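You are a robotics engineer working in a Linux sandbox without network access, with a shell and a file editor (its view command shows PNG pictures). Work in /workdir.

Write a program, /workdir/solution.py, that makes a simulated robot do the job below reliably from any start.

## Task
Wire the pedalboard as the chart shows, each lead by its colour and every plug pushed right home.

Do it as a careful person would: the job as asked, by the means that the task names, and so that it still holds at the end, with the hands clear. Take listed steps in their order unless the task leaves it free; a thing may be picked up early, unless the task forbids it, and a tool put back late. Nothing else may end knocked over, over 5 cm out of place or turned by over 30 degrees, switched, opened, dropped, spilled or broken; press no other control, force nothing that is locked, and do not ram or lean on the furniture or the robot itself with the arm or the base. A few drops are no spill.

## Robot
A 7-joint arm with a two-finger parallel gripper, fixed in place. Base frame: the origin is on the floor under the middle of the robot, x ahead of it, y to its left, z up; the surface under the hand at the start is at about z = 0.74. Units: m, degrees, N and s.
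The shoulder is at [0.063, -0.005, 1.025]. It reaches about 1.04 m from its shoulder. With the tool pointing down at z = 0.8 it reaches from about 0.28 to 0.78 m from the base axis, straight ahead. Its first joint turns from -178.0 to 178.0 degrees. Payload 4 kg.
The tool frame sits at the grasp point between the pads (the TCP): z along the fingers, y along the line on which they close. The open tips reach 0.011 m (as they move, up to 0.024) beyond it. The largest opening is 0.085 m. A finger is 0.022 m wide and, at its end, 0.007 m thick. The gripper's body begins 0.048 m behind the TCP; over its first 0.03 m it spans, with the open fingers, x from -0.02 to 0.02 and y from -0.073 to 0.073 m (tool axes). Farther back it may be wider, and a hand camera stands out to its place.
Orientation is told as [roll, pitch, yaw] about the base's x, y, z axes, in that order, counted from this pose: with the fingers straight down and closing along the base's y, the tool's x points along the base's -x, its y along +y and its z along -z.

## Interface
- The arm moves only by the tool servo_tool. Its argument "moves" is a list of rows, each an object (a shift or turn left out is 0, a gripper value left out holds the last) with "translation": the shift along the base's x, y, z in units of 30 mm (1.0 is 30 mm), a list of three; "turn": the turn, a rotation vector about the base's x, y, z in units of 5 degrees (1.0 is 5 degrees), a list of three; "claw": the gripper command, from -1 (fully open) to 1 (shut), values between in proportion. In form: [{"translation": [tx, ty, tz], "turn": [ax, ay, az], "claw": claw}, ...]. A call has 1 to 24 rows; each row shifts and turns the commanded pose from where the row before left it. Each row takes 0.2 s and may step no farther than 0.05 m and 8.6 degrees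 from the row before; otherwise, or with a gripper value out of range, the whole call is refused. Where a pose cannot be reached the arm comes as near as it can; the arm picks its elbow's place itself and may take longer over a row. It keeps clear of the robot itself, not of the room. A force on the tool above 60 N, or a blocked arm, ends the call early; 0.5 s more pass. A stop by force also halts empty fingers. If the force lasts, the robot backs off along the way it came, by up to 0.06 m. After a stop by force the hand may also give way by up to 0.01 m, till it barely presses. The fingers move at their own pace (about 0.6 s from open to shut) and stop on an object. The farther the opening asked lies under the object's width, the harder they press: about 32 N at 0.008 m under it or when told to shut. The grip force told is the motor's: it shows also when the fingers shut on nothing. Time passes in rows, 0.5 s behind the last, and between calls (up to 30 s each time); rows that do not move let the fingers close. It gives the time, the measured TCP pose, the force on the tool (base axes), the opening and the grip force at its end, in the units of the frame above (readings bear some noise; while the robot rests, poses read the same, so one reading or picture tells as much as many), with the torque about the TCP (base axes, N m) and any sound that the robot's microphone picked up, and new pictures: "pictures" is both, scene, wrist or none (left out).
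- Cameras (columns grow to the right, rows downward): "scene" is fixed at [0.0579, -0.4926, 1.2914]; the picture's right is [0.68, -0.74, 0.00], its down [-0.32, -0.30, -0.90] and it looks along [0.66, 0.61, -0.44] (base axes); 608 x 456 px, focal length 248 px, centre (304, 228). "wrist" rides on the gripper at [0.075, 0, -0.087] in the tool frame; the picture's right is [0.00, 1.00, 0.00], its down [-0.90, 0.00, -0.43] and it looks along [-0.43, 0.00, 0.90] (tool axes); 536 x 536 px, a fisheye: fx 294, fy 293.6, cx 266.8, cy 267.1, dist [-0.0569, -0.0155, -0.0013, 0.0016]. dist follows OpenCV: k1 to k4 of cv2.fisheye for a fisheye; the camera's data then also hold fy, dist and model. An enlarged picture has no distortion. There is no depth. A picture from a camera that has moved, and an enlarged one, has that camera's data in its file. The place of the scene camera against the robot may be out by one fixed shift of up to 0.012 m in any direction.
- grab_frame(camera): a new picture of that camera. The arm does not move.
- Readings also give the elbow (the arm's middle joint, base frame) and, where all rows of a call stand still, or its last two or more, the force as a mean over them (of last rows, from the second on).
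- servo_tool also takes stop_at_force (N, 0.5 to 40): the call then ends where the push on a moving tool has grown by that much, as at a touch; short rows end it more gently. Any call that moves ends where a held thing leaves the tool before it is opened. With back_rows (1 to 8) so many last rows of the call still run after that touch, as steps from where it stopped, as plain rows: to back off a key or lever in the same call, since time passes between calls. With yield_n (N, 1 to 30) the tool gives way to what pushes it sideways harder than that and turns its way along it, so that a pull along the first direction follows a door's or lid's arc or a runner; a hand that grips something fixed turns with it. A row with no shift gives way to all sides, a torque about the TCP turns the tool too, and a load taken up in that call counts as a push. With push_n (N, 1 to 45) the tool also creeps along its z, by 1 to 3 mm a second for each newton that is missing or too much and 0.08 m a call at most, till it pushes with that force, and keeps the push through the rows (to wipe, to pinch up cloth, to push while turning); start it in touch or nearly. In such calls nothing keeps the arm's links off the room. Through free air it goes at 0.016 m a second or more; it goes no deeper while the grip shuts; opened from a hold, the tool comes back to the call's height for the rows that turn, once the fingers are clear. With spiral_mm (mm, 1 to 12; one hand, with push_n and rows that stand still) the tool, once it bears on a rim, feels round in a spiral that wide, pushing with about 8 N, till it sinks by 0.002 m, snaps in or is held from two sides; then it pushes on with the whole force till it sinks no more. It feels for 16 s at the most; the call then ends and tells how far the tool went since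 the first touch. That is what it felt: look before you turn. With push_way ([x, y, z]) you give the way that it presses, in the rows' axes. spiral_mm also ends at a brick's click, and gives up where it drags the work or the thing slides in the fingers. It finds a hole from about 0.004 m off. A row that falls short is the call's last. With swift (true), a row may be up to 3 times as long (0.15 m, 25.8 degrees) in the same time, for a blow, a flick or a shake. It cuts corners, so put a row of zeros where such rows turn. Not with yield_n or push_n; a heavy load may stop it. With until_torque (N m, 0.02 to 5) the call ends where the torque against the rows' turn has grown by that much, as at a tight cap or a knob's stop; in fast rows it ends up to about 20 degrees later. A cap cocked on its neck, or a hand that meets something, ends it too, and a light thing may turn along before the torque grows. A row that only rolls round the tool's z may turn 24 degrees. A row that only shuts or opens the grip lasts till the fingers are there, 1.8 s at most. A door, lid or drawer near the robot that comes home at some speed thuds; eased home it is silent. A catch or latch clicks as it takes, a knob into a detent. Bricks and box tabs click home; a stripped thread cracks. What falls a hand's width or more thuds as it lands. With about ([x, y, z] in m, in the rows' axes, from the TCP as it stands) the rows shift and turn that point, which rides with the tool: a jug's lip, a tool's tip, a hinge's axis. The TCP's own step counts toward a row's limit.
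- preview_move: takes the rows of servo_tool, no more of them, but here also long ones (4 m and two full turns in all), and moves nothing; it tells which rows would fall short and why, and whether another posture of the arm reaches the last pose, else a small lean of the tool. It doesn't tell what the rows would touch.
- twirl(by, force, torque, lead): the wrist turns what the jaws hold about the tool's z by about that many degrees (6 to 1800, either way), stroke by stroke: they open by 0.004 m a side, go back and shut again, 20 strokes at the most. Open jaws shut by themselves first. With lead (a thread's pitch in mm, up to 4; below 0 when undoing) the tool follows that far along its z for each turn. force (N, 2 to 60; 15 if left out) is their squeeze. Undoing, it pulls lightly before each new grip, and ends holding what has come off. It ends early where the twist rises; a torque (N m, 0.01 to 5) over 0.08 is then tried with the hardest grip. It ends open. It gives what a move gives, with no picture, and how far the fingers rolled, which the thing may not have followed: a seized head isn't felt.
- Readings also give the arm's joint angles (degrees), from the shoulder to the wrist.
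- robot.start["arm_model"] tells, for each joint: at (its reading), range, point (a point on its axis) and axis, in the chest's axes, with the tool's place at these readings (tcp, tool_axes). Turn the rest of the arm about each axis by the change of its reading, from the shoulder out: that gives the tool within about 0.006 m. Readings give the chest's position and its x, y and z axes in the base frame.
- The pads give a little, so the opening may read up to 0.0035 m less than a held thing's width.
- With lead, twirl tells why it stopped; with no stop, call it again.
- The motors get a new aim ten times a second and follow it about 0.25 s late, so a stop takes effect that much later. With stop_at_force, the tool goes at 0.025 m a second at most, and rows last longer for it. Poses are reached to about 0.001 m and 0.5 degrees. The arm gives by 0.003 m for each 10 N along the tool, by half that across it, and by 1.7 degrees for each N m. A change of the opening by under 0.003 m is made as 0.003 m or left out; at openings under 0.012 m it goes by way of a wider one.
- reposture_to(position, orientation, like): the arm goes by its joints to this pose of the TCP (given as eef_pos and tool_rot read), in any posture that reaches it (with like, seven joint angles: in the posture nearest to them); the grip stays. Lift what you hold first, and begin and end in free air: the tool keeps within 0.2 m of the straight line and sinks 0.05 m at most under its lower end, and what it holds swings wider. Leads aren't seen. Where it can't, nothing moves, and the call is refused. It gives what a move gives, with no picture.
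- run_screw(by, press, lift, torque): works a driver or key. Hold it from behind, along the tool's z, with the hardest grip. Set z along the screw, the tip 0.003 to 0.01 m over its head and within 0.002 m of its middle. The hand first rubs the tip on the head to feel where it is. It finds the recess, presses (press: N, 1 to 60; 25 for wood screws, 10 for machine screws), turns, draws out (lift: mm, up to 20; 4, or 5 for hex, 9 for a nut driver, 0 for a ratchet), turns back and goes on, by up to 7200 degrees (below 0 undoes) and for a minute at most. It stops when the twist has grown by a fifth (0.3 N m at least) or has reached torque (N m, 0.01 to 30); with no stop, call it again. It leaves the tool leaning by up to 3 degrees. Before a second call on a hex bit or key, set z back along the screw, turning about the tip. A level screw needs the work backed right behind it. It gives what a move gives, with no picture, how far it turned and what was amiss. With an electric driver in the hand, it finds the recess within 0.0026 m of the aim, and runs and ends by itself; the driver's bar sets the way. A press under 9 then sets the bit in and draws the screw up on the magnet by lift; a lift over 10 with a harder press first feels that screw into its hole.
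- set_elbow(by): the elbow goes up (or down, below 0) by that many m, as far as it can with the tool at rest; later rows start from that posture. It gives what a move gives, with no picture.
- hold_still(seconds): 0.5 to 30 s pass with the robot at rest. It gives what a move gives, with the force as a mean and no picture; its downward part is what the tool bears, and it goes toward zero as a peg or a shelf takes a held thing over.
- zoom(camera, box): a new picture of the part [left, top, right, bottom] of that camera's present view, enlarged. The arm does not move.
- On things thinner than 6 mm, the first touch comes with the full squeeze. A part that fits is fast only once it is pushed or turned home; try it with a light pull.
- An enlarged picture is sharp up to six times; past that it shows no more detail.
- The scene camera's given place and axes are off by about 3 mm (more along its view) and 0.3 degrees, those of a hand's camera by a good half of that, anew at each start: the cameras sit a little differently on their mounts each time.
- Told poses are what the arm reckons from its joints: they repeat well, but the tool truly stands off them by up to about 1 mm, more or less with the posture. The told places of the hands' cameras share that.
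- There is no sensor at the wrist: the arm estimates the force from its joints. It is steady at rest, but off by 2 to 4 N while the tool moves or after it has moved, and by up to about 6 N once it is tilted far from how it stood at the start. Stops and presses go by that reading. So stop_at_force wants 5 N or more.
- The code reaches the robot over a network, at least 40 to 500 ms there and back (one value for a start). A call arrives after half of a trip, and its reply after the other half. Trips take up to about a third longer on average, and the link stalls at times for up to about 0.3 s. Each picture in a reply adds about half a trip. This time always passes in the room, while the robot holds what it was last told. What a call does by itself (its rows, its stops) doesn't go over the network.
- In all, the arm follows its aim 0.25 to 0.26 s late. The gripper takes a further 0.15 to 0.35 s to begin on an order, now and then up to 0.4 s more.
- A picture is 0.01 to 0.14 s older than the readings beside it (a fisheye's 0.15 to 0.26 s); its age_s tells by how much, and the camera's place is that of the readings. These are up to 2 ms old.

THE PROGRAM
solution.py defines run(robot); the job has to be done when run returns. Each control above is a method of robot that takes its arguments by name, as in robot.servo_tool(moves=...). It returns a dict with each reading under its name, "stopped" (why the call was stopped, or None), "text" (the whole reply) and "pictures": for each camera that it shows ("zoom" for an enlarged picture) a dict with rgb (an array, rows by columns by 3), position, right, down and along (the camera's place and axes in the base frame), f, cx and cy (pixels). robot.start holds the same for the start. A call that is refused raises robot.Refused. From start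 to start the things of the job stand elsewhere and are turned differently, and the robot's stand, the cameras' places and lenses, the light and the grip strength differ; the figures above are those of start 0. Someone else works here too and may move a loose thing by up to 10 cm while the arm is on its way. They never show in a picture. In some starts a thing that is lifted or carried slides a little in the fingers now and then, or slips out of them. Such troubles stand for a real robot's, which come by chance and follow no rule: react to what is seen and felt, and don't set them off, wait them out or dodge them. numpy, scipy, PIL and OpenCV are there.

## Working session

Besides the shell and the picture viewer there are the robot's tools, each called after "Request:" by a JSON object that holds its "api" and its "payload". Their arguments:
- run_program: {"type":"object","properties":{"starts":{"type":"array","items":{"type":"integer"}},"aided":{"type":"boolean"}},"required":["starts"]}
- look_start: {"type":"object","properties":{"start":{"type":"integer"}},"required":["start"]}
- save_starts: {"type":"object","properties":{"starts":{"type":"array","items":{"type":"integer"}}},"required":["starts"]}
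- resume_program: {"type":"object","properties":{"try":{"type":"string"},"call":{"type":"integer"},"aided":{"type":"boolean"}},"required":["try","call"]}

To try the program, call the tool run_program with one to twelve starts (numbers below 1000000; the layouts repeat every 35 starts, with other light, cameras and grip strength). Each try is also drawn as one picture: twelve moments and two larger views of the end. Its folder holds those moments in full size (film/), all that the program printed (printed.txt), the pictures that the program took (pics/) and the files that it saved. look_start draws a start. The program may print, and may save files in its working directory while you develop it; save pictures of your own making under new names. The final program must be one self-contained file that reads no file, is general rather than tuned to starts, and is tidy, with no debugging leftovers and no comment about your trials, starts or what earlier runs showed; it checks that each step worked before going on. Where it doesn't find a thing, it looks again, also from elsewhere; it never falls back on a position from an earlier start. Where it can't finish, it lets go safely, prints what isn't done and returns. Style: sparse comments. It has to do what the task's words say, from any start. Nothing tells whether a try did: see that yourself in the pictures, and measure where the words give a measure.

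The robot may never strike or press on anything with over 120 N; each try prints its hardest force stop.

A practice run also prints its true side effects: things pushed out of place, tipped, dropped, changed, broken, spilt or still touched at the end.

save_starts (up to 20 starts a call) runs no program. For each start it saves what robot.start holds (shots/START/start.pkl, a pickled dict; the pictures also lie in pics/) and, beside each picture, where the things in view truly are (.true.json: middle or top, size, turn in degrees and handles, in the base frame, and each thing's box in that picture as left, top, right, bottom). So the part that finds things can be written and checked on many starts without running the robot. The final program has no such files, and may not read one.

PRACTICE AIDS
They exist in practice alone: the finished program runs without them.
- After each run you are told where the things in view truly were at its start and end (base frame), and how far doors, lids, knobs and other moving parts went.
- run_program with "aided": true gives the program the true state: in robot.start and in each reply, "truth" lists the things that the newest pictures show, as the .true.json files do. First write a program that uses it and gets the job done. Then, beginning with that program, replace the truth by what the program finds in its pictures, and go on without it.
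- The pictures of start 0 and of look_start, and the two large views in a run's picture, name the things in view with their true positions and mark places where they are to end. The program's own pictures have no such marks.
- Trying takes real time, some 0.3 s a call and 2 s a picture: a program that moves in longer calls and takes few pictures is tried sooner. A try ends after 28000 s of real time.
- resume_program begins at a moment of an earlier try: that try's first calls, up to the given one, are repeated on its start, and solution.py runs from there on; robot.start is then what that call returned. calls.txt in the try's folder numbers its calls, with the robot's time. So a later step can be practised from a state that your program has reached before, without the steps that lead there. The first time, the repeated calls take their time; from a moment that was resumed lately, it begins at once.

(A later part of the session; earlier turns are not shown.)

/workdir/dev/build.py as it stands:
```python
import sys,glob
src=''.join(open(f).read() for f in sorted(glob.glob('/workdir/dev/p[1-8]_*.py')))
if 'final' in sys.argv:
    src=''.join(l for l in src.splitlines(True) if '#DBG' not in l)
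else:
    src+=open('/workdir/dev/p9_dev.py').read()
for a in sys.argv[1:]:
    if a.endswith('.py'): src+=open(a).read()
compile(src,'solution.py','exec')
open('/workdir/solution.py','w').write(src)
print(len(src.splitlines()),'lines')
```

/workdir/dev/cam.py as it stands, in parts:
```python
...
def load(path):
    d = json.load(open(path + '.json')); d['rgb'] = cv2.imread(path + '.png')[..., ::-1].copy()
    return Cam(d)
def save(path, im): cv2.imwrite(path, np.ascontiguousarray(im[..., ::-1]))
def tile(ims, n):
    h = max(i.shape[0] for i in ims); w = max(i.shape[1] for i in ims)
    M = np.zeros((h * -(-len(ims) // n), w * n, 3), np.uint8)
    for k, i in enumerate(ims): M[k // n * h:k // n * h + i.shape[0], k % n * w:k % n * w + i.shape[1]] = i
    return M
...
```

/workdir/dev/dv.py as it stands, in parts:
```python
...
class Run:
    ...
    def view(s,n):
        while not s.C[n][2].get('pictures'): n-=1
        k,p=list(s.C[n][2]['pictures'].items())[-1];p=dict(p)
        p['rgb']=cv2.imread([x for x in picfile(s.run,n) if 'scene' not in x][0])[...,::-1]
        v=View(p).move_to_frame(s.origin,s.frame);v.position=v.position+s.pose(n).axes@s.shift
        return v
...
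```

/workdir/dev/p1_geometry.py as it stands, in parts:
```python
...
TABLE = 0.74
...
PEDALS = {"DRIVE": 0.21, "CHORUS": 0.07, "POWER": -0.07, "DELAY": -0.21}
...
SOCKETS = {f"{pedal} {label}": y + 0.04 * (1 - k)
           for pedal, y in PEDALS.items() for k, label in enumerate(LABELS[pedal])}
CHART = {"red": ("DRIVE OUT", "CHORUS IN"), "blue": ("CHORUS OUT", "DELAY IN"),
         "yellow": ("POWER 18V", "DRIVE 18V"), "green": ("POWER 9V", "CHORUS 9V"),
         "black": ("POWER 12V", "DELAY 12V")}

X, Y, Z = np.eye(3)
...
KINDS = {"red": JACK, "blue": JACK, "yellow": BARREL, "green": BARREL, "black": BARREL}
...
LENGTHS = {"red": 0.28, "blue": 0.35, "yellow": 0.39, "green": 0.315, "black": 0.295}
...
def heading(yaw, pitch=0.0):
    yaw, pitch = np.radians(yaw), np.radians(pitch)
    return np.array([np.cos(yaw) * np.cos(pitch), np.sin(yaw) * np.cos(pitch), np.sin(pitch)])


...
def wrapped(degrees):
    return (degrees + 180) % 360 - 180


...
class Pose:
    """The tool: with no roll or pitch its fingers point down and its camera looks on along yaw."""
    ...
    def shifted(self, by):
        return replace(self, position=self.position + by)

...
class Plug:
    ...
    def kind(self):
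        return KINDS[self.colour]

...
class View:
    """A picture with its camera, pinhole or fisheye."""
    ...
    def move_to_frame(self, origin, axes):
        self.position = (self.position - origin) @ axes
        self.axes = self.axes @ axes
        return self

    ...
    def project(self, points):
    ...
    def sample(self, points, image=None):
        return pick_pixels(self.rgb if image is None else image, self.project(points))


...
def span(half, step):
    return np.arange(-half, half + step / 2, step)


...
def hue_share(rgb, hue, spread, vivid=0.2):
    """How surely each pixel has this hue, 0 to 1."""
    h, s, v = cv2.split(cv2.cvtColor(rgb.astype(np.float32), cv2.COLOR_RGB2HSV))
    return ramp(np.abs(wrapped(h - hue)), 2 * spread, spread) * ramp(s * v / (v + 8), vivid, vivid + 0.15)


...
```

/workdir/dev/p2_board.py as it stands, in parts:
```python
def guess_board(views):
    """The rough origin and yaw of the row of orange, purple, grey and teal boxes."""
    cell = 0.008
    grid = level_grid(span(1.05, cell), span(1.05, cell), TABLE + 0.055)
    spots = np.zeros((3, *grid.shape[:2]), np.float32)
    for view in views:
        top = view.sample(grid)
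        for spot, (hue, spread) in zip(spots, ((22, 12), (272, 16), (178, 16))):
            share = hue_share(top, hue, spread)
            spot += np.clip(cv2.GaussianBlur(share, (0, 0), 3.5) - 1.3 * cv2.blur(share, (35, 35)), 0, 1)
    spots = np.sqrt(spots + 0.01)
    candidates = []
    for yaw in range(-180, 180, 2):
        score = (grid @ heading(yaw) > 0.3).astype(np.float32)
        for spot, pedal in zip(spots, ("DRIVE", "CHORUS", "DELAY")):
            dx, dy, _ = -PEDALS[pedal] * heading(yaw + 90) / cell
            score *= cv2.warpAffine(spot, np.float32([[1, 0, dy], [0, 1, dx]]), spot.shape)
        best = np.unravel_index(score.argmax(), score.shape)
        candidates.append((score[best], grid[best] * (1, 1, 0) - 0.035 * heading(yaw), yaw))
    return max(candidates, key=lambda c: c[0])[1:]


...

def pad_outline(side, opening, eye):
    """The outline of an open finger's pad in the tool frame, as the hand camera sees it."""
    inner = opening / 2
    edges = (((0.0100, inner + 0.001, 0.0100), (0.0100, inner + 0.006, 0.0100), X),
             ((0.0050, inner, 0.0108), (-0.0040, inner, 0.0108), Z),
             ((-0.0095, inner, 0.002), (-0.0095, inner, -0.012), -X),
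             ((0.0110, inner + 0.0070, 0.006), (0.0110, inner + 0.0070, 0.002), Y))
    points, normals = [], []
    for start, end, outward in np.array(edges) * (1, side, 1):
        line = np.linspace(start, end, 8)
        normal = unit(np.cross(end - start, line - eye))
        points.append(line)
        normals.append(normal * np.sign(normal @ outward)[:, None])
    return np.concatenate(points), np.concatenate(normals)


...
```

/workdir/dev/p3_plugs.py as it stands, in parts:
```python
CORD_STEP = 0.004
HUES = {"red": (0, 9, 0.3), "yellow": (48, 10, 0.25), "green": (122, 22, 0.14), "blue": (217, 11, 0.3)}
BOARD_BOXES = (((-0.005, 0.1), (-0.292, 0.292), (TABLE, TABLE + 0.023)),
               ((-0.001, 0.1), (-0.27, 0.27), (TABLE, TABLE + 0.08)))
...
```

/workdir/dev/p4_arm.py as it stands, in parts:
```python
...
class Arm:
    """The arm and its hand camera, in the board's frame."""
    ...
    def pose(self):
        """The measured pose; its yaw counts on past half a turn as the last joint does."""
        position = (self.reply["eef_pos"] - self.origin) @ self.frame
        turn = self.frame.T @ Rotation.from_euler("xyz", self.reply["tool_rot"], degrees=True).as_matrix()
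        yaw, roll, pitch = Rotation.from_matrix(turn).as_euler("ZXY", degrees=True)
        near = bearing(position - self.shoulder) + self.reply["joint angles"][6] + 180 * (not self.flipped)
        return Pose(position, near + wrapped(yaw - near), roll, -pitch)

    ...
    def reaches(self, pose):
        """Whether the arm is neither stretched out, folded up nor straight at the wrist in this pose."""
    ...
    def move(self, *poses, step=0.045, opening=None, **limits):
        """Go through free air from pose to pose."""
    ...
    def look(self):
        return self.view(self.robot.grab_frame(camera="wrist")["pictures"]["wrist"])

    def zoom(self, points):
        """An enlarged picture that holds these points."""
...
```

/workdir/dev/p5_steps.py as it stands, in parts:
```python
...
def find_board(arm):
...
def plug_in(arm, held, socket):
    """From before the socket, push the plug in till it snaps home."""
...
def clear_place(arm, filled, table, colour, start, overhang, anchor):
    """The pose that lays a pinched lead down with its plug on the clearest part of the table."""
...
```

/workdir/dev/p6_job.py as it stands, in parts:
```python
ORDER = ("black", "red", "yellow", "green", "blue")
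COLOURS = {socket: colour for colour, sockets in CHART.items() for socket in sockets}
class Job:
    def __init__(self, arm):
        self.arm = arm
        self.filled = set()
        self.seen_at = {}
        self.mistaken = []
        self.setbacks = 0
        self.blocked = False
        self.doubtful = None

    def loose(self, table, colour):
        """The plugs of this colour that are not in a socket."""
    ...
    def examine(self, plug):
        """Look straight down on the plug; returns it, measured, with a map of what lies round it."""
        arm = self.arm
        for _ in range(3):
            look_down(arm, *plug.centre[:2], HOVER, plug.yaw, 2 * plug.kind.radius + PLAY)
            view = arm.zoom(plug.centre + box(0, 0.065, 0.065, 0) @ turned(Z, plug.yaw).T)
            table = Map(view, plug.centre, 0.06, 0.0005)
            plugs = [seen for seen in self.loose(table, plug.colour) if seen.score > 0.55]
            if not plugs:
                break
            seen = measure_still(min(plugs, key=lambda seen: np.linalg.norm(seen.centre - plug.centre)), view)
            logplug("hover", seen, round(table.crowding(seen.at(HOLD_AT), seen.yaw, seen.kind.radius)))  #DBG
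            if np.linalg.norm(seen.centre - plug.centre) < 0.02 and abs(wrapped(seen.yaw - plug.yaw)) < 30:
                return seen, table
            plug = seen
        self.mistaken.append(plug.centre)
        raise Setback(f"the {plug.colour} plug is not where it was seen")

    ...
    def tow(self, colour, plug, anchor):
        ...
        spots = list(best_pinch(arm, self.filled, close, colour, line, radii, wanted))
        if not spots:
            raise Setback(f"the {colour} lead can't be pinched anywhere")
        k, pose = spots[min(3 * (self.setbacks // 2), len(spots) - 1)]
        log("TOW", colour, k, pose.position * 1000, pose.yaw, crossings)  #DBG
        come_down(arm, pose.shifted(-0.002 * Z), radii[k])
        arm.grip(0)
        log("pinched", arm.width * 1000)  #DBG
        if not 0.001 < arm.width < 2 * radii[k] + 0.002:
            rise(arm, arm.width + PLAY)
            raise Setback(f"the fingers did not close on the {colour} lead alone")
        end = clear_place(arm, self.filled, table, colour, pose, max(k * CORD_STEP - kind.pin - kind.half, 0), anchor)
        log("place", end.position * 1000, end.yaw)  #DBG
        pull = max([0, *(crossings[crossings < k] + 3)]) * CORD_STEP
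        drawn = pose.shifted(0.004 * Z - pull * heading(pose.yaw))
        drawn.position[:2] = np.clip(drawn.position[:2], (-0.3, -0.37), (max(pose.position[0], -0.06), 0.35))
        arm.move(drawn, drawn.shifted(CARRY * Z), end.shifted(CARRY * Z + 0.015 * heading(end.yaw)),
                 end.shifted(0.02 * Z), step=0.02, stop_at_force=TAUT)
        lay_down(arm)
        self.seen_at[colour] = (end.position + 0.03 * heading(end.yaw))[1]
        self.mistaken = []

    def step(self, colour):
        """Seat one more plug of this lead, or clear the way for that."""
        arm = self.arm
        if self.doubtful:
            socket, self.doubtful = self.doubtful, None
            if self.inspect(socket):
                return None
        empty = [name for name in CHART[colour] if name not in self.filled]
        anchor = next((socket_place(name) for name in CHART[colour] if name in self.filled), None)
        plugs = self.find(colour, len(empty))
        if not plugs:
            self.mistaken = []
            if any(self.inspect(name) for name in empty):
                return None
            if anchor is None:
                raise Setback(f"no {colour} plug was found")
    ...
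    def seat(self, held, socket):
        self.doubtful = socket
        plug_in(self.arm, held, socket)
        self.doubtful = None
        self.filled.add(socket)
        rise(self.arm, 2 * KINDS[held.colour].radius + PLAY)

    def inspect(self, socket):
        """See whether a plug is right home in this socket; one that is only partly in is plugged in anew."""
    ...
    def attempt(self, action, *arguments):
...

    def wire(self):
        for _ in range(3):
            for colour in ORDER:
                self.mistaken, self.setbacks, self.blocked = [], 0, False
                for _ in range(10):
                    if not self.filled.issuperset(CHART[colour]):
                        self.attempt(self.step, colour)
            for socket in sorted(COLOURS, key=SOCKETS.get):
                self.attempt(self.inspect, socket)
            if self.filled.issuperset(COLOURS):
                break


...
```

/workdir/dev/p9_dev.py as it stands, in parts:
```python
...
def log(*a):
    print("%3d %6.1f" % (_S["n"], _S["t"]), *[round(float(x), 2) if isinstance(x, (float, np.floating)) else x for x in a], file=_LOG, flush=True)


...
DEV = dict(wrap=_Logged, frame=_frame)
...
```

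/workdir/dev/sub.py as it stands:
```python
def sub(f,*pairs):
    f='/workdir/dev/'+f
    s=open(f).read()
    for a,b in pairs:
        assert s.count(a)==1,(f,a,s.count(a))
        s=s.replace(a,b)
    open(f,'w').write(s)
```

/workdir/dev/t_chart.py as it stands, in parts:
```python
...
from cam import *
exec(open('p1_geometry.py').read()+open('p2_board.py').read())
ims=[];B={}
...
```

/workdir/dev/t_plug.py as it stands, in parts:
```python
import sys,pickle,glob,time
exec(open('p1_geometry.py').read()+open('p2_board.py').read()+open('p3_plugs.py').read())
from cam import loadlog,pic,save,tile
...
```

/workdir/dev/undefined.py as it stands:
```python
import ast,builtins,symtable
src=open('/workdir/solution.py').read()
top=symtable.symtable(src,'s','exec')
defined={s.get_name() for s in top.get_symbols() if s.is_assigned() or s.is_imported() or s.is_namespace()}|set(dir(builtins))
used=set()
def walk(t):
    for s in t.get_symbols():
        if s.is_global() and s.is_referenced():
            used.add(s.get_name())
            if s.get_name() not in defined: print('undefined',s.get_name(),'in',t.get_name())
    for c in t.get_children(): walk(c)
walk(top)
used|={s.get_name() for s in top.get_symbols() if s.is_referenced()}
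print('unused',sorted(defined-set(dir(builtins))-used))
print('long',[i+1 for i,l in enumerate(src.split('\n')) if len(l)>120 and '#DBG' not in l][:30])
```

View /workdir/start0/pics/000_scene.png

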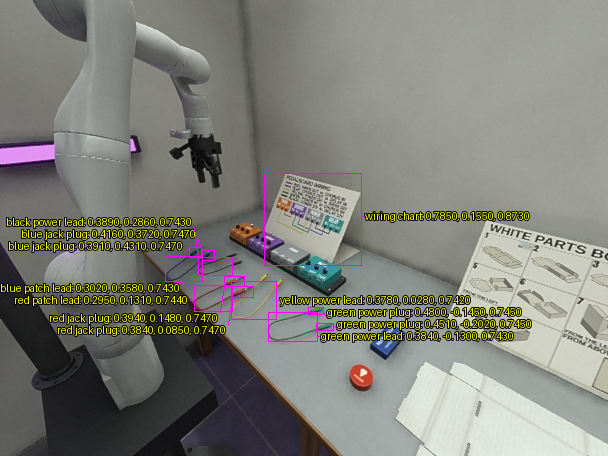

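```bash
cd /workdir/dev; cp -r /workdir/dev /workdir/dev_bak_014; python3 - <<'EOF'
from sub import sub
sub('p6_job.py',
("""        if not 0.001 < arm.width < 2 * radii[k] + 0.002:
""","""        if not 0.001 < arm.width < 2 * radii[max(k - 5, 0)] + 0.002:
"""),
("""        end = clear_place(arm, self.filled, table, colour, pose, max(k * CORD_STEP - kind.pin - kind.half, 0), anchor)
        log("place", end.position * 1000, end.yaw)  #DBG
        pull = max([0, *(crossings[crossings < k] + 3)]) * CORD_STEP
        drawn = pose.shifted(0.004 * Z - pull * heading(pose.yaw))
""","""        overhang = max(k * CORD_STEP - kind.pin - kind.half, 0)
        end = clear_place(arm, self.filled, table, colour, pose, overhang, anchor)
        log("place", end.position * 1000, end.yaw)  #DBG
        pulls = np.arange(max([1, *(crossings[crossings < k] + 3)])) * CORD_STEP
        if anchor is not None:
            spans = np.linalg.norm(pose.position - np.outer(pulls, heading(pose.yaw)) - anchor, axis=1)
            pulls = pulls[spans <= max(spans[0], LENGTHS[colour] - overhang)]
        drawn = pose.shifted(0.004 * Z - pulls[-1] * heading(pose.yaw))
"""),
("""        if self.doubtful:
            socket, self.doubtful = self.doubtful, None
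            if self.inspect(socket):
                return None
""",""),
("""        self.doubtful = socket
        plug_in(self.arm, held, socket)
        self.doubtful = None
""","""        self.doubtful.add(socket)
        plug_in(self.arm, held, socket)
        self.doubtful.discard(socket)
"""),
("self.doubtful = None\n\n    def loose","self.doubtful = set()\n\n    def loose"),
("""        for _ in range(3):
            for colour in ORDER:
                self.mistaken, self.setbacks, self.blocked = [], 0, False
                for _ in range(10):
                    if not self.filled.issuperset(CHART[colour]):
                        self.attempt(self.step, colour)
            for socket in sorted(COLOURS, key=SOCKETS.get):
                self.attempt(self.inspect, socket)
            if self.filled.issuperset(COLOURS):
                break
""","""        for _ in range(3):
            tries, last = dict.fromkeys(ORDER, 10), None
            while colours := [c for c in ORDER if tries[c] and not self.filled.issuperset(CHART[c])]:
                if colours[0] != last:
                    last, self.mistaken, self.setbacks, self.blocked = colours[0], [], 0, False
                tries[last] -= 1
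                self.attempt(self.step, last)
                self.check(self.doubtful)
            self.check(COLOURS)
            if self.filled.issuperset(COLOURS):
                break
"""),
("""    def wire(self):
""","""    def check(self, sockets):
        \"\"\"Inspect these sockets, and all filled ones if a plug was heard to pop out.\"\"\"
        sockets = {*sockets, *(self.filled if "pop" in self.arm.heard else ())}
        self.arm.heard, self.doubtful = "", set()
        for socket in sorted(sockets, key=SOCKETS.get):
            self.attempt(self.inspect, socket)

    def wire(self):
"""))
EOF
python3 build.py; python3 undefined.py; grep -n "LENGTHS" p*.py; python3 - <<'EOF'
import json,glob,numpy as np
t=json.load(open('/workdir/shots/0/pics/000_scene.true.json'))
for x in (t if isinstance(t,list) else t.get('things',t)):
    print(x)
EOF
```

```text
1321 lines
unused ['LABELS', '_time', 'resumed', 'run']
long [392, 400, 1074, 1075, 1236, 1240, 1248, 1259, 1260, 1290, 1291, 1311]
p1_geometry.py:46:LENGTHS = {"red": 0.28, "blue": 0.35, "yellow": 0.39, "green": 0.315, "black": 0.295}
p6_job.py:129:            pulls = pulls[spans <= max(spans[0], LENGTHS[colour] - overhang)]
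p6_job.py:153:        spans = max(np.linalg.norm(plug.centre - socket_place(far)) for plug in plugs) < LENGTHS[colour] - 0.06
{'name': 'red patch lead', 'centre': [0.295, 0.131, 0.744], 'corners': [[0.254, 0.109, 0.742], [0.349, 0.09, 0.747], [0.359, 0.154, 0.747], [0.266, 0.161, 0.742]], 'top_z': 0.747, 'box': [194, 285, 232, 311]}
{'name': 'red jack plug', 'centre': [0.394, 0.148, 0.747], 'size': [0.014, 0.014, 0.074], 'yaw': -99.0, 'tilt': 90, 'foot_top_z': [0.74, 0.754], 'box': [224, 276, 244, 286]}
{'name': 'red jack plug', 'centre': [0.384, 0.085, 0.747], 'size': [0.014, 0.014, 0.074], 'yaw': -99.0, 'tilt': 90, 'foot_top_z': [0.74, 0.754], 'box': [232, 286, 253, 297]}
{'name': 'blue patch lead', 'centre': [0.302, 0.358, 0.743], 'corners': [[0.244, 0.352, 0.742], [0.259, 0.315, 0.743], [0.383, 0.358, 0.747], [0.358, 0.417, 0.747]], 'top_z': 0.747, 'box': [165, 256, 202, 281]}
{'name': 'blue jack plug', 'centre': [0.391, 0.431, 0.747], 'size': [0.014, 0.014, 0.074], 'yaw': -67.0, 'tilt': 90, 'foot_top_z': [0.74, 0.754], 'box': [189, 247, 201, 257]}
{'name': 'blue jack plug', 'centre': [0.416, 0.372, 0.747], 'size': [0.014, 0.014, 0.074], 'yaw': -67.0, 'tilt': 90, 'foot_top_z': [0.74, 0.754], 'box': [202, 250, 214, 260]}
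{'name': 'yellow power lead', 'centre': [0.378, 0.028, 0.742], 'corners': [[0.308, 0.031, 0.742], [0.323, -0.009, 0.742], [0.471, 0.022, 0.745], [0.453, 0.083, 0.745]], 'top_z': 0.745, 'box': [231, 281, 276, 319]}
{'name': 'yellow power plug', 'centre': [0.475, 0.089, 0.745], 'size': [0.011, 0.011, 0.048], 'yaw': -74.0, 'tilt': 90, 'foot_top_z': [0.74, 0.751]}
{'name': 'yellow power plug', 'centre': [0.493, 0.028, 0.745], 'size': [0.011, 0.011, 0.048], 'yaw': -74.0, 'tilt': 90, 'foot_top_z': [0.74, 0.751]}
{'name': 'green power lead', 'centre': [0.384, -0.13, 0.743], 'corners': [[0.332, -0.127, 0.742], [0.43, -0.191, 0.745], [0.46, -0.135, 0.745], [0.354, -0.086, 0.742]], 'top_z': 0.745, 'box': [268, 312, 317, 341]}
{'name': 'green power plug', 'centre': [0.48, -0.145, 0.745], 'size': [0.011, 0.011, 0.048], 'yaw': -118.0, 'tilt': 90, 'foot_top_z': [0.74, 0.751], 'box': [308, 307, 323, 314]}
{'name': 'green power plug', 'centre': [0.451, -0.202, 0.745], 'size': [0.011, 0.011, 0.048], 'yaw': -118.0, 'tilt': 90, 'foot_top_z': [0.74, 0.751], 'box': [316, 323, 333, 330]}
{'name': 'black power lead', 'centre': [0.389, 0.286, 0.743], 'corners': [[0.342, 0.275, 0.742], [0.445, 0.24, 0.745], [0.459, 0.303, 0.745], [0.354, 0.32, 0.742]], 'top_z': 0.745, 'box': [198, 257, 232, 275]}
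{'name': 'black power plug', 'centre': [0.481, 0.298, 0.745], 'size': [0.011, 0.011, 0.048], 'yaw': -103.0, 'tilt': 90, 'foot_top_z': [0.74, 0.751]}
{'name': 'black power plug', 'centre': [0.467, 0.235, 0.745], 'size': [0.011, 0.011, 0.048], 'yaw': -103.0, 'tilt': 90, 'foot_top_z': [0.74, 0.751]}
{'name': 'wiring chart', 'centre': [0.785, 0.155, 0.873], 'size': [0.42, 0.193, 0.265], 'yaw': -94.0, 'tilt': 0, 'foot_top_z': [0.74, 1.005], 'box': [264, 173, 361, 265]}
```

```bash
cd /workdir/dev; cat > x_chart.py <<'EOF'


def run(robot):
    robot = DEV["wrap"](robot)
    arm = Arm(robot)
    find_board(arm)
    chart = np.array([[0.145, y, 0.76] for y in (-0.24, 0.24)] + [[0.25, y, 1.0] for y in (-0.24, 0.24)])
    for pitch, x, z in ((35, -0.1, 1.08), (50, -0.1, 1.05), (65, -0.1, 1.0)):
        pose = Pose(np.array([x, 0, z]), 0, 0, pitch)
        print(pitch, arm.reaches(pose))
        try:
            arm.move(pose)
        except Setback as e:
            print(e)
        print(arm.reply["joint angles"])
        arm.look()
        arm.zoom(chart)
    v = View(robot.start["pictures"]["scene"]).move_to_frame(arm.origin, arm.frame)
    px = v.project(chart)
    robot.zoom(camera="scene", box=[int(a) for a in np.r_[px.min(0), px.max(0)]])
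EOF
python3 build.py x_chart.py; python3 - <<'EOF'
import json,glob,numpy as np,pickle
B=pickle.load(open('/workdir/dev/guess.pkl','rb'))
for k in range(35):
    for cam in('scene','wrist'):
        t=json.load(open(f'/workdir/shots/{k}/pics/000_{cam}.true.json'))
        t=t if isinstance(t,list) else t.get('things',t)
        c=[x for x in t if 'chart' in x['name']]
        if c:
            c=c[0];sc,o,yaw=B[k];a=np.radians(yaw);d=np.array(c['centre'])-o
            print(k,round(yaw),np.round(o[:2],2),np.round([d[0]*np.cos(a)+d[1]*np.sin(a),-d[0]*np.sin(a)+d[1]*np.cos(a)],3),c['yaw']+90-yaw,c['size']);break
    else: print(k,'none')
EOF
```

```text
1341 lines
0 0 [0.56 0.15] [0.23  0.005] -4.0 [0.42, 0.193, 0.265]
1 none
2 none
3 none
4 none
5 none
6 none
7 none
8 none
9 none
10 none
11 none
12 none
13 44 [0.39 0.46] [0.232 0.081] 3.0 [0.42, 0.193, 0.265]
14 none
15 none
16 none
17 none
18 none
19 none
20 0 [0.55 0.05] [ 0.235 -0.085] -2.0 [0.42, 0.193, 0.265]
21 none
22 none
23 none
24 none
25 46 [0.43 0.49] [0.242 0.001] 0.0 [0.42, 0.193, 0.265]
26 none
27 none
28 none
29 none
30 none
31 2 [0.55 0.08] [0.239 0.047] -1.0 [0.42, 0.193, 0.265]
32 none
33 0 [0.56 0.2 ] [ 0.236 -0.074] -1.0 [0.42, 0.193, 0.265]
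34 none
```

Request:
{"api": "run_program", "payload": {"starts": [2,9], "aided": true}}

```text
start 2: the program crashed; ended at 33 s after 20 calls; force stops 0; side effects: none; picture: runs/016_start2/film.png
truly, at the start (base frame, m): red patch lead middle [0.212, 0.31, 0.744]; red jack plug middle [0.252, 0.402, 0.747], turned -42.0 degrees; red jack plug middle [0.299, 0.359, 0.747], turned -42.0 degrees; blue patch lead middle [0.054, 0.633, 0.743]; blue jack plug middle [0.102, 0.737, 0.747], turned -41.0 degrees; blue jack plug middle [0.151, 0.695, 0.747], turned -41.0 degrees; yellow power lead middle [0.212, 0.479, 0.742]; yellow power plug middle [0.312, 0.536, 0.745], turned -75.0 degrees; yellow power plug middle [0.326, 0.475, 0.745], turned -78.0 degrees; green power lead middle [0.491, 0.233, 0.743]; green power plug middle [0.487, 0.331, 0.745], turned -16.0 degrees; green power plug middle [0.548, 0.313, 0.745], turned -16.0 degrees; black power lead middle [0.148, 0.548, 0.743]; black power plug middle [0.179, 0.636, 0.745], turned -37.0 degrees; black power plug middle [0.228, 0.596, 0.745], turned -41.0 degrees; pick tin middle [0.631, 0.065, 0.749], turned -45.0 degrees
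truly, at the end (base frame, m): red patch lead middle [0.212, 0.31, 0.744]; blue patch lead middle [0.054, 0.633, 0.743]; blue jack plug middle [0.102, 0.737, 0.747], turned -41.0 degrees; blue jack plug middle [0.151, 0.695, 0.747], turned -41.0 degrees; yellow power lead middle [0.212, 0.479, 0.742]; yellow power plug middle [0.312, 0.536, 0.745], turned -75.0 degrees; yellow power plug middle [0.326, 0.475, 0.745], turned -78.0 degrees; green power lead middle [0.491, 0.233, 0.743]; green power plug middle [0.487, 0.331, 0.745], turned -16.0 degrees; green power plug middle [0.548, 0.313, 0.745], turned -16.0 degrees; black power lead middle [0.148, 0.548, 0.743]; black power plug middle [0.179, 0.636, 0.745], turned -37.0 degrees; black power plug middle [0.228, 0.596, 0.745], turned -41.0 degrees; wiring chart middle [0.571, 0.685, 0.873], turned -48.0 degrees
35 True
[43.4, 11.2, -29.9, 100.1, -148.6, -41.8, -44.8]
50 False
[64.4, 8.8, -9.4, 118.8, -104.1, -23.6, -93.1]
65 False
[62.2, 22.0, -18.5, 135.8, -45.8, -51.5, -156.3]
Traceback (most recent call last):
  File "solution.py", line 1341, in run
    robot.zoom(camera="scene", box=[int(a) for a in np.r_[px.min(0), px.max(0)]])
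    ~~~~~~~~~~^^^^^^^^^^^^^^^^^^^^^^^^^^^^^^^^^^^^^^^^^^^^^^^^^^^^^^^^^^^^^^^^^^^
  File "solution.py", line 1277, in call
    r = getattr(s._r, name)(**kw)
Refused: 522 is not a number from 0 to 456

start 9: the program ran to its end; ended at 32 s after 20 calls; force stops 0; side effects: none; picture: runs/016_start9/film.png
truly, at the start (base frame, m): red patch lead middle [0.373, 0.329, 0.745]; red jack plug middle [0.45, 0.393, 0.747], turned -69.0 degrees; red jack plug middle [0.474, 0.335, 0.747], turned -68.0 degrees; blue patch lead middle [0.053, 0.607, 0.743]; blue jack plug middle [0.138, 0.684, 0.747], turned -64.0 degrees; blue jack plug middle [0.166, 0.626, 0.747], turned -64.0 degrees; yellow power lead middle [0.294, 0.337, 0.743]; yellow power plug middle [0.342, 0.443, 0.745], turned -38.0 degrees; yellow power plug middle [0.354, 0.415, 0.747], turned -8.0 degrees; green power lead middle [0.575, 0.201, 0.743]; green power plug middle [0.64, 0.274, 0.745], turned -61.0 degrees; green power plug middle [0.672, 0.218, 0.745], turned -61.0 degrees; black power lead middle [0.186, 0.499, 0.743]; black power plug middle [0.25, 0.567, 0.745], turned -64.0 degrees; black power plug middle [0.278, 0.509, 0.745], turned -64.0 degrees; pick tin middle [0.666, 0.03, 0.749], turned -45.0 degrees
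truly, at the end (base frame, m): red patch lead middle [0.373, 0.329, 0.745]; red jack plug middle [0.45, 0.393, 0.747], turned -69.0 degrees; red jack plug middle [0.474, 0.335, 0.747], turned -68.0 degrees; blue patch lead middle [0.053, 0.607, 0.743]; blue jack plug middle [0.138, 0.684, 0.747], turned -64.0 degrees; blue jack plug middle [0.166, 0.626, 0.747], turned -64.0 degrees; yellow power lead middle [0.294, 0.337, 0.743]; yellow power plug middle [0.342, 0.443, 0.745], turned -38.0 degrees; yellow power plug middle [0.354, 0.415, 0.747], turned -8.0 degrees; green power lead middle [0.575, 0.201, 0.743]; green power plug middle [0.64, 0.274, 0.745], turned -61.0 degrees; green power plug middle [0.672, 0.218, 0.745], turned -61.0 degrees; black power lead middle [0.186, 0.499, 0.743]; black power plug middle [0.25, 0.567, 0.745], turned -64.0 degrees; black power plug middle [0.278, 0.509, 0.745], turned -64.0 degrees; wiring chart middle [0.566, 0.694, 0.873], turned -42.0 degrees
35 True
[34.2, 8.6, -30.2, 102.4, -156.2, -39.0, -32.5]
50 False
[48.6, 6.1, -16.2, 122.6, -100.4, -16.4, -90.8]
65 False
[46.4, 20.8, -25.2, 140.1, -34.8, -51.3, -159.2]
```

```bash
cd /workdir/dev; python3 -c "
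from dv import *
R=Run('016_start9')
ns=[n for n,c in enumerate(R.C) if c[2].get('pictures') and n>10]
print(ns)
fs=sorted(glob.glob('/workdir/runs/016_start9/pics/*.png'));print(fs[-7:])
ims=[cv2.resize(np.ascontiguousarray(cv2.imread(f)[...,::-1]),(500,500)) for f in fs[-7:]]
save('/workdir/pics/a.png',tile([ims[k] for k in (0,2,4,6,1,3,5)],4))
"
```

```text
[12, 13, 15, 16, 18, 19, 20]
['/workdir/runs/016_start9/pics/014_wrist.png', '/workdir/runs/016_start9/pics/015_zoom.png', '/workdir/runs/016_start9/pics/018_wrist.png', '/workdir/runs/016_start9/pics/019_zoom.png', '/workdir/runs/016_start9/pics/021_wrist.png', '/workdir/runs/016_start9/pics/022_zoom.png', '/workdir/runs/016_start9/pics/023_zoom.png']
```

View /workdir/pics/a.png

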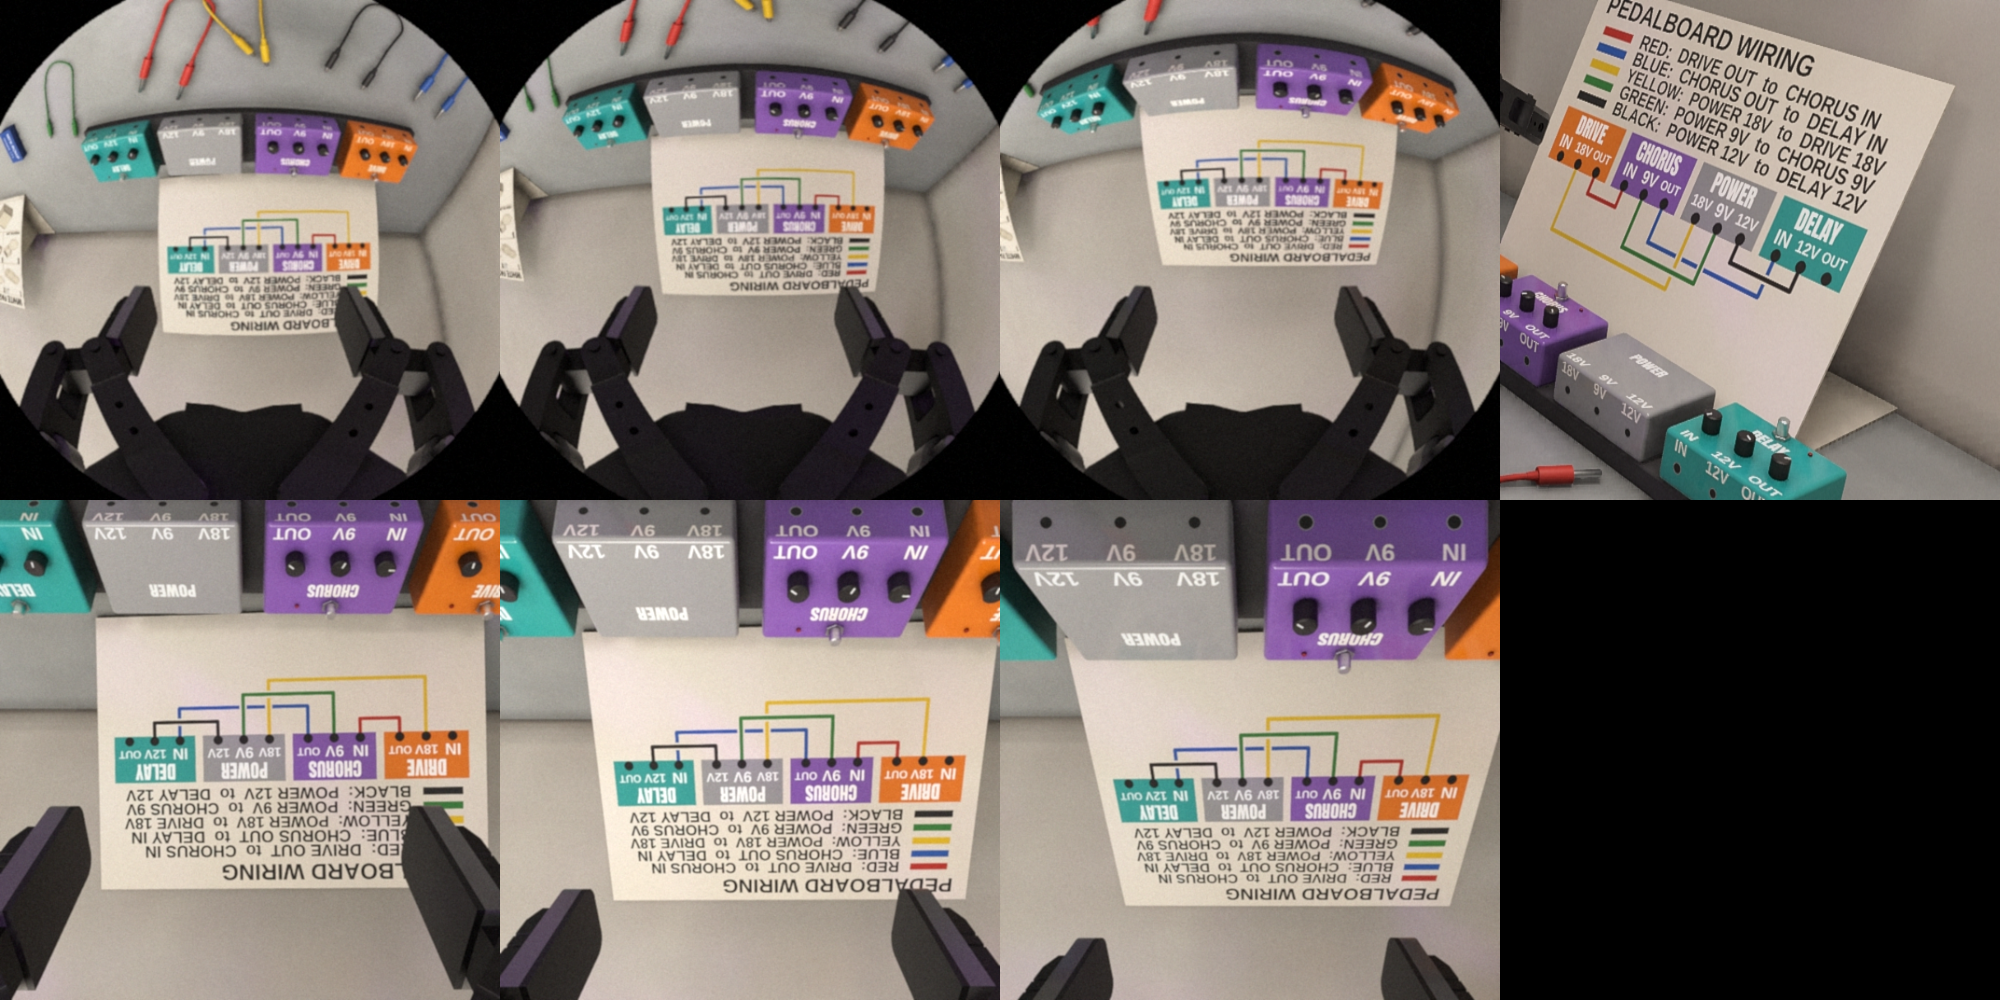

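```bash
cd /workdir/dev; cat > t_read.py <<'EOF'
from dv import *
ims=[]
for run in ('016_start2','016_start9'):
    R=Run(run)
    for n in (13,16,19):
        v=R.view(n)
        h,y=np.meshgrid(np.arange(0.27,0.0,-0.001),span(0.3,0.001)[::-1],indexing='ij')
        im=v.sample(np.stack([0.14+0.4*h,y,TABLE+h],-1)).copy()
        for k in range(0,270,50): cv2.line(im,(0,270-k),(20,270-k),(255,0,0),1)
        ims.append(im)
save('/workdir/pics/a.png',tile(ims,3))
EOF
python3 t_read.py
```

```text
(no output)
```

View /workdir/pics/a.png

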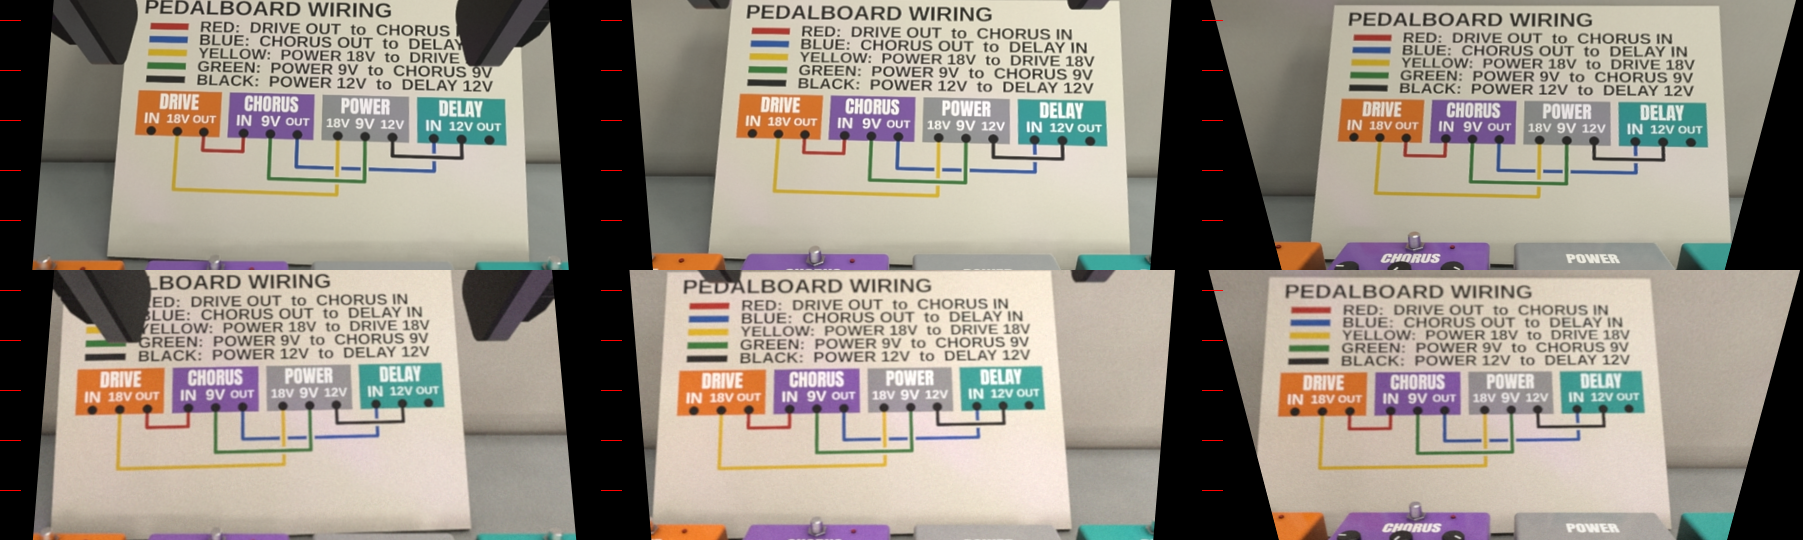

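```bash
cd /workdir/dev; python3 - <<'EOF'
from sub import sub
sub('p1_geometry.py',
('''CHART = {"red": ("DRIVE OUT", "CHORUS IN"), "blue": ("CHORUS OUT", "DELAY IN"),
         "yellow": ("POWER 18V", "DRIVE 18V"), "green": ("POWER 9V", "CHORUS 9V"),
         "black": ("POWER 12V", "DELAY 12V")}
''','''PEDAL_HUES = {"DRIVE": (22, 12), "CHORUS": (272, 16), "DELAY": (178, 16)}
HUES = {"red": (0, 9, 0.3), "yellow": (48, 10, 0.25), "green": (122, 22, 0.14), "blue": (217, 11, 0.3)}
'''))
sub('p3_plugs.py',('''HUES = {"red": (0, 9, 0.3), "yellow": (48, 10, 0.25), "green": (122, 22, 0.14), "blue": (217, 11, 0.3)}
''',''))
sub('p2_board.py',
('''        for spot, (hue, spread) in zip(spots, ((22, 12), (272, 16), (178, 16))):
            share = hue_share(top, hue, spread)
''','''        for spot, hue in zip(spots, PEDAL_HUES.values()):
            share = hue_share(top, *hue)
'''),
('''zip(spots, ("DRIVE", "CHORUS", "DELAY")):''','''zip(spots, PEDAL_HUES):'''),
('''def pad_outline(''','''def on_chart(ys, heights):
    """Points of the sheet that leans behind the board."""
    ys, heights = np.meshgrid(ys, heights)
    return np.stack([0.15 + 0.37 * heights, ys, TABLE + heights], -1)


def find_drawing(view):
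    """Each socket's place (y, height) at the foot of its box in the chart's drawing; None if that isn't seen."""
    ys, heights = span(0.33, 0.001), np.arange(0.08, 0.21, 0.001)
    sheet = view.sample(on_chart(ys, heights)).astype(np.float32)
    sheet *= 200 / np.median(sheet[:35, 230:430], (0, 1)).clip(1)
    middles = []
    for hue in PEDAL_HUES.values():
        solid = cv2.morphologyEx(np.uint8(hue_share(sheet, *hue) > 0.5), cv2.MORPH_OPEN, np.ones((1, 6)))
        solid = cv2.morphologyEx(solid, cv2.MORPH_CLOSE, np.ones((19, 19)))
        solid = cv2.morphologyEx(solid, cv2.MORPH_OPEN, np.ones((25, 25)))
        _, _, stats, centroids = cv2.connectedComponentsWithStats(solid)
        boxes = [middle for stat, middle in zip(stats, centroids) if 2500 < stat[cv2.CC_STAT_AREA] < 5500]
        if len(boxes) != 1:
            return None
        middles.append((ys[0], heights[0]) + 0.001 * boxes[0])
    row = np.polyfit([PEDALS[pedal] for pedal in PEDAL_HUES], middles, 1)
    return {name: np.array([y, 1]) @ row - (0, 0.023) for name, y in SOCKETS.items()}


def read_lines(view, drawing):
    """The two sockets that each colour's line joins; None unless every lead has just two."""
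    chart = {colour: [] for colour in KINDS}
    for name, (y, height) in drawing.items():
        stub = view.sample(on_chart(y + span(0.009, 0.0005), height - 0.008 + span(0.003, 0.001))).astype(np.float32)
        stub /= np.percentile(stub, 70, (0, 1)).clip(1)
        ink = np.median([row[row.min(1).argmin()] for row in stub], 0)
        hue, vivid, _ = cv2.cvtColor(np.float32([[ink]]), cv2.COLOR_RGB2HSV)[0, 0]
        if ink.min() < 0.75:
            nearest = min(HUES, key=lambda colour: abs(wrapped(hue - HUES[colour][0])))
            chart[nearest if vivid > 0.25 else "black"].append(name)
        log("ink", name, ink, hue, vivid)  #DBG
    return chart if all(len(sockets) == 2 for sockets in chart.values()) else None


def pad_outline('''))
EOF
cat > t_read.py <<'EOF'
import dv
from dv import *
dv.log=print
for run in ('016_start2','016_start9'):
    R=Run(run)
    for n in (12,13,15,16,18,19):
        v=R.view(n)
        d=find_drawing(v)
        dv.log=print if n in(13,) else lambda *a:None
        print(run,n,d and (d['DRIVE IN'],d['DELAY OUT']),d and read_lines(v,d))
EOF
python3 t_read.py
```

```text
Traceback (most recent call last):
  File "/workdir/dev/t_read.py", line 1, in <module>
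    import dv
  File "/workdir/dev/dv.py", line 3, in <module>
    exec(''.join(open(f).read() for f in sorted(glob.glob('/workdir/dev/p[1-8]_*.py'))))
    ~~~~^^^^^^^^^^^^^^^^^^^^^^^^^^^^^^^^^^^^^^^^^^^^^^^^^^^^^^^^^^^^^^^^^^^^^^^^^^^^^^^^
  File "<string>", line 1015, in <module>
NameError: name 'CHART' is not defined
```

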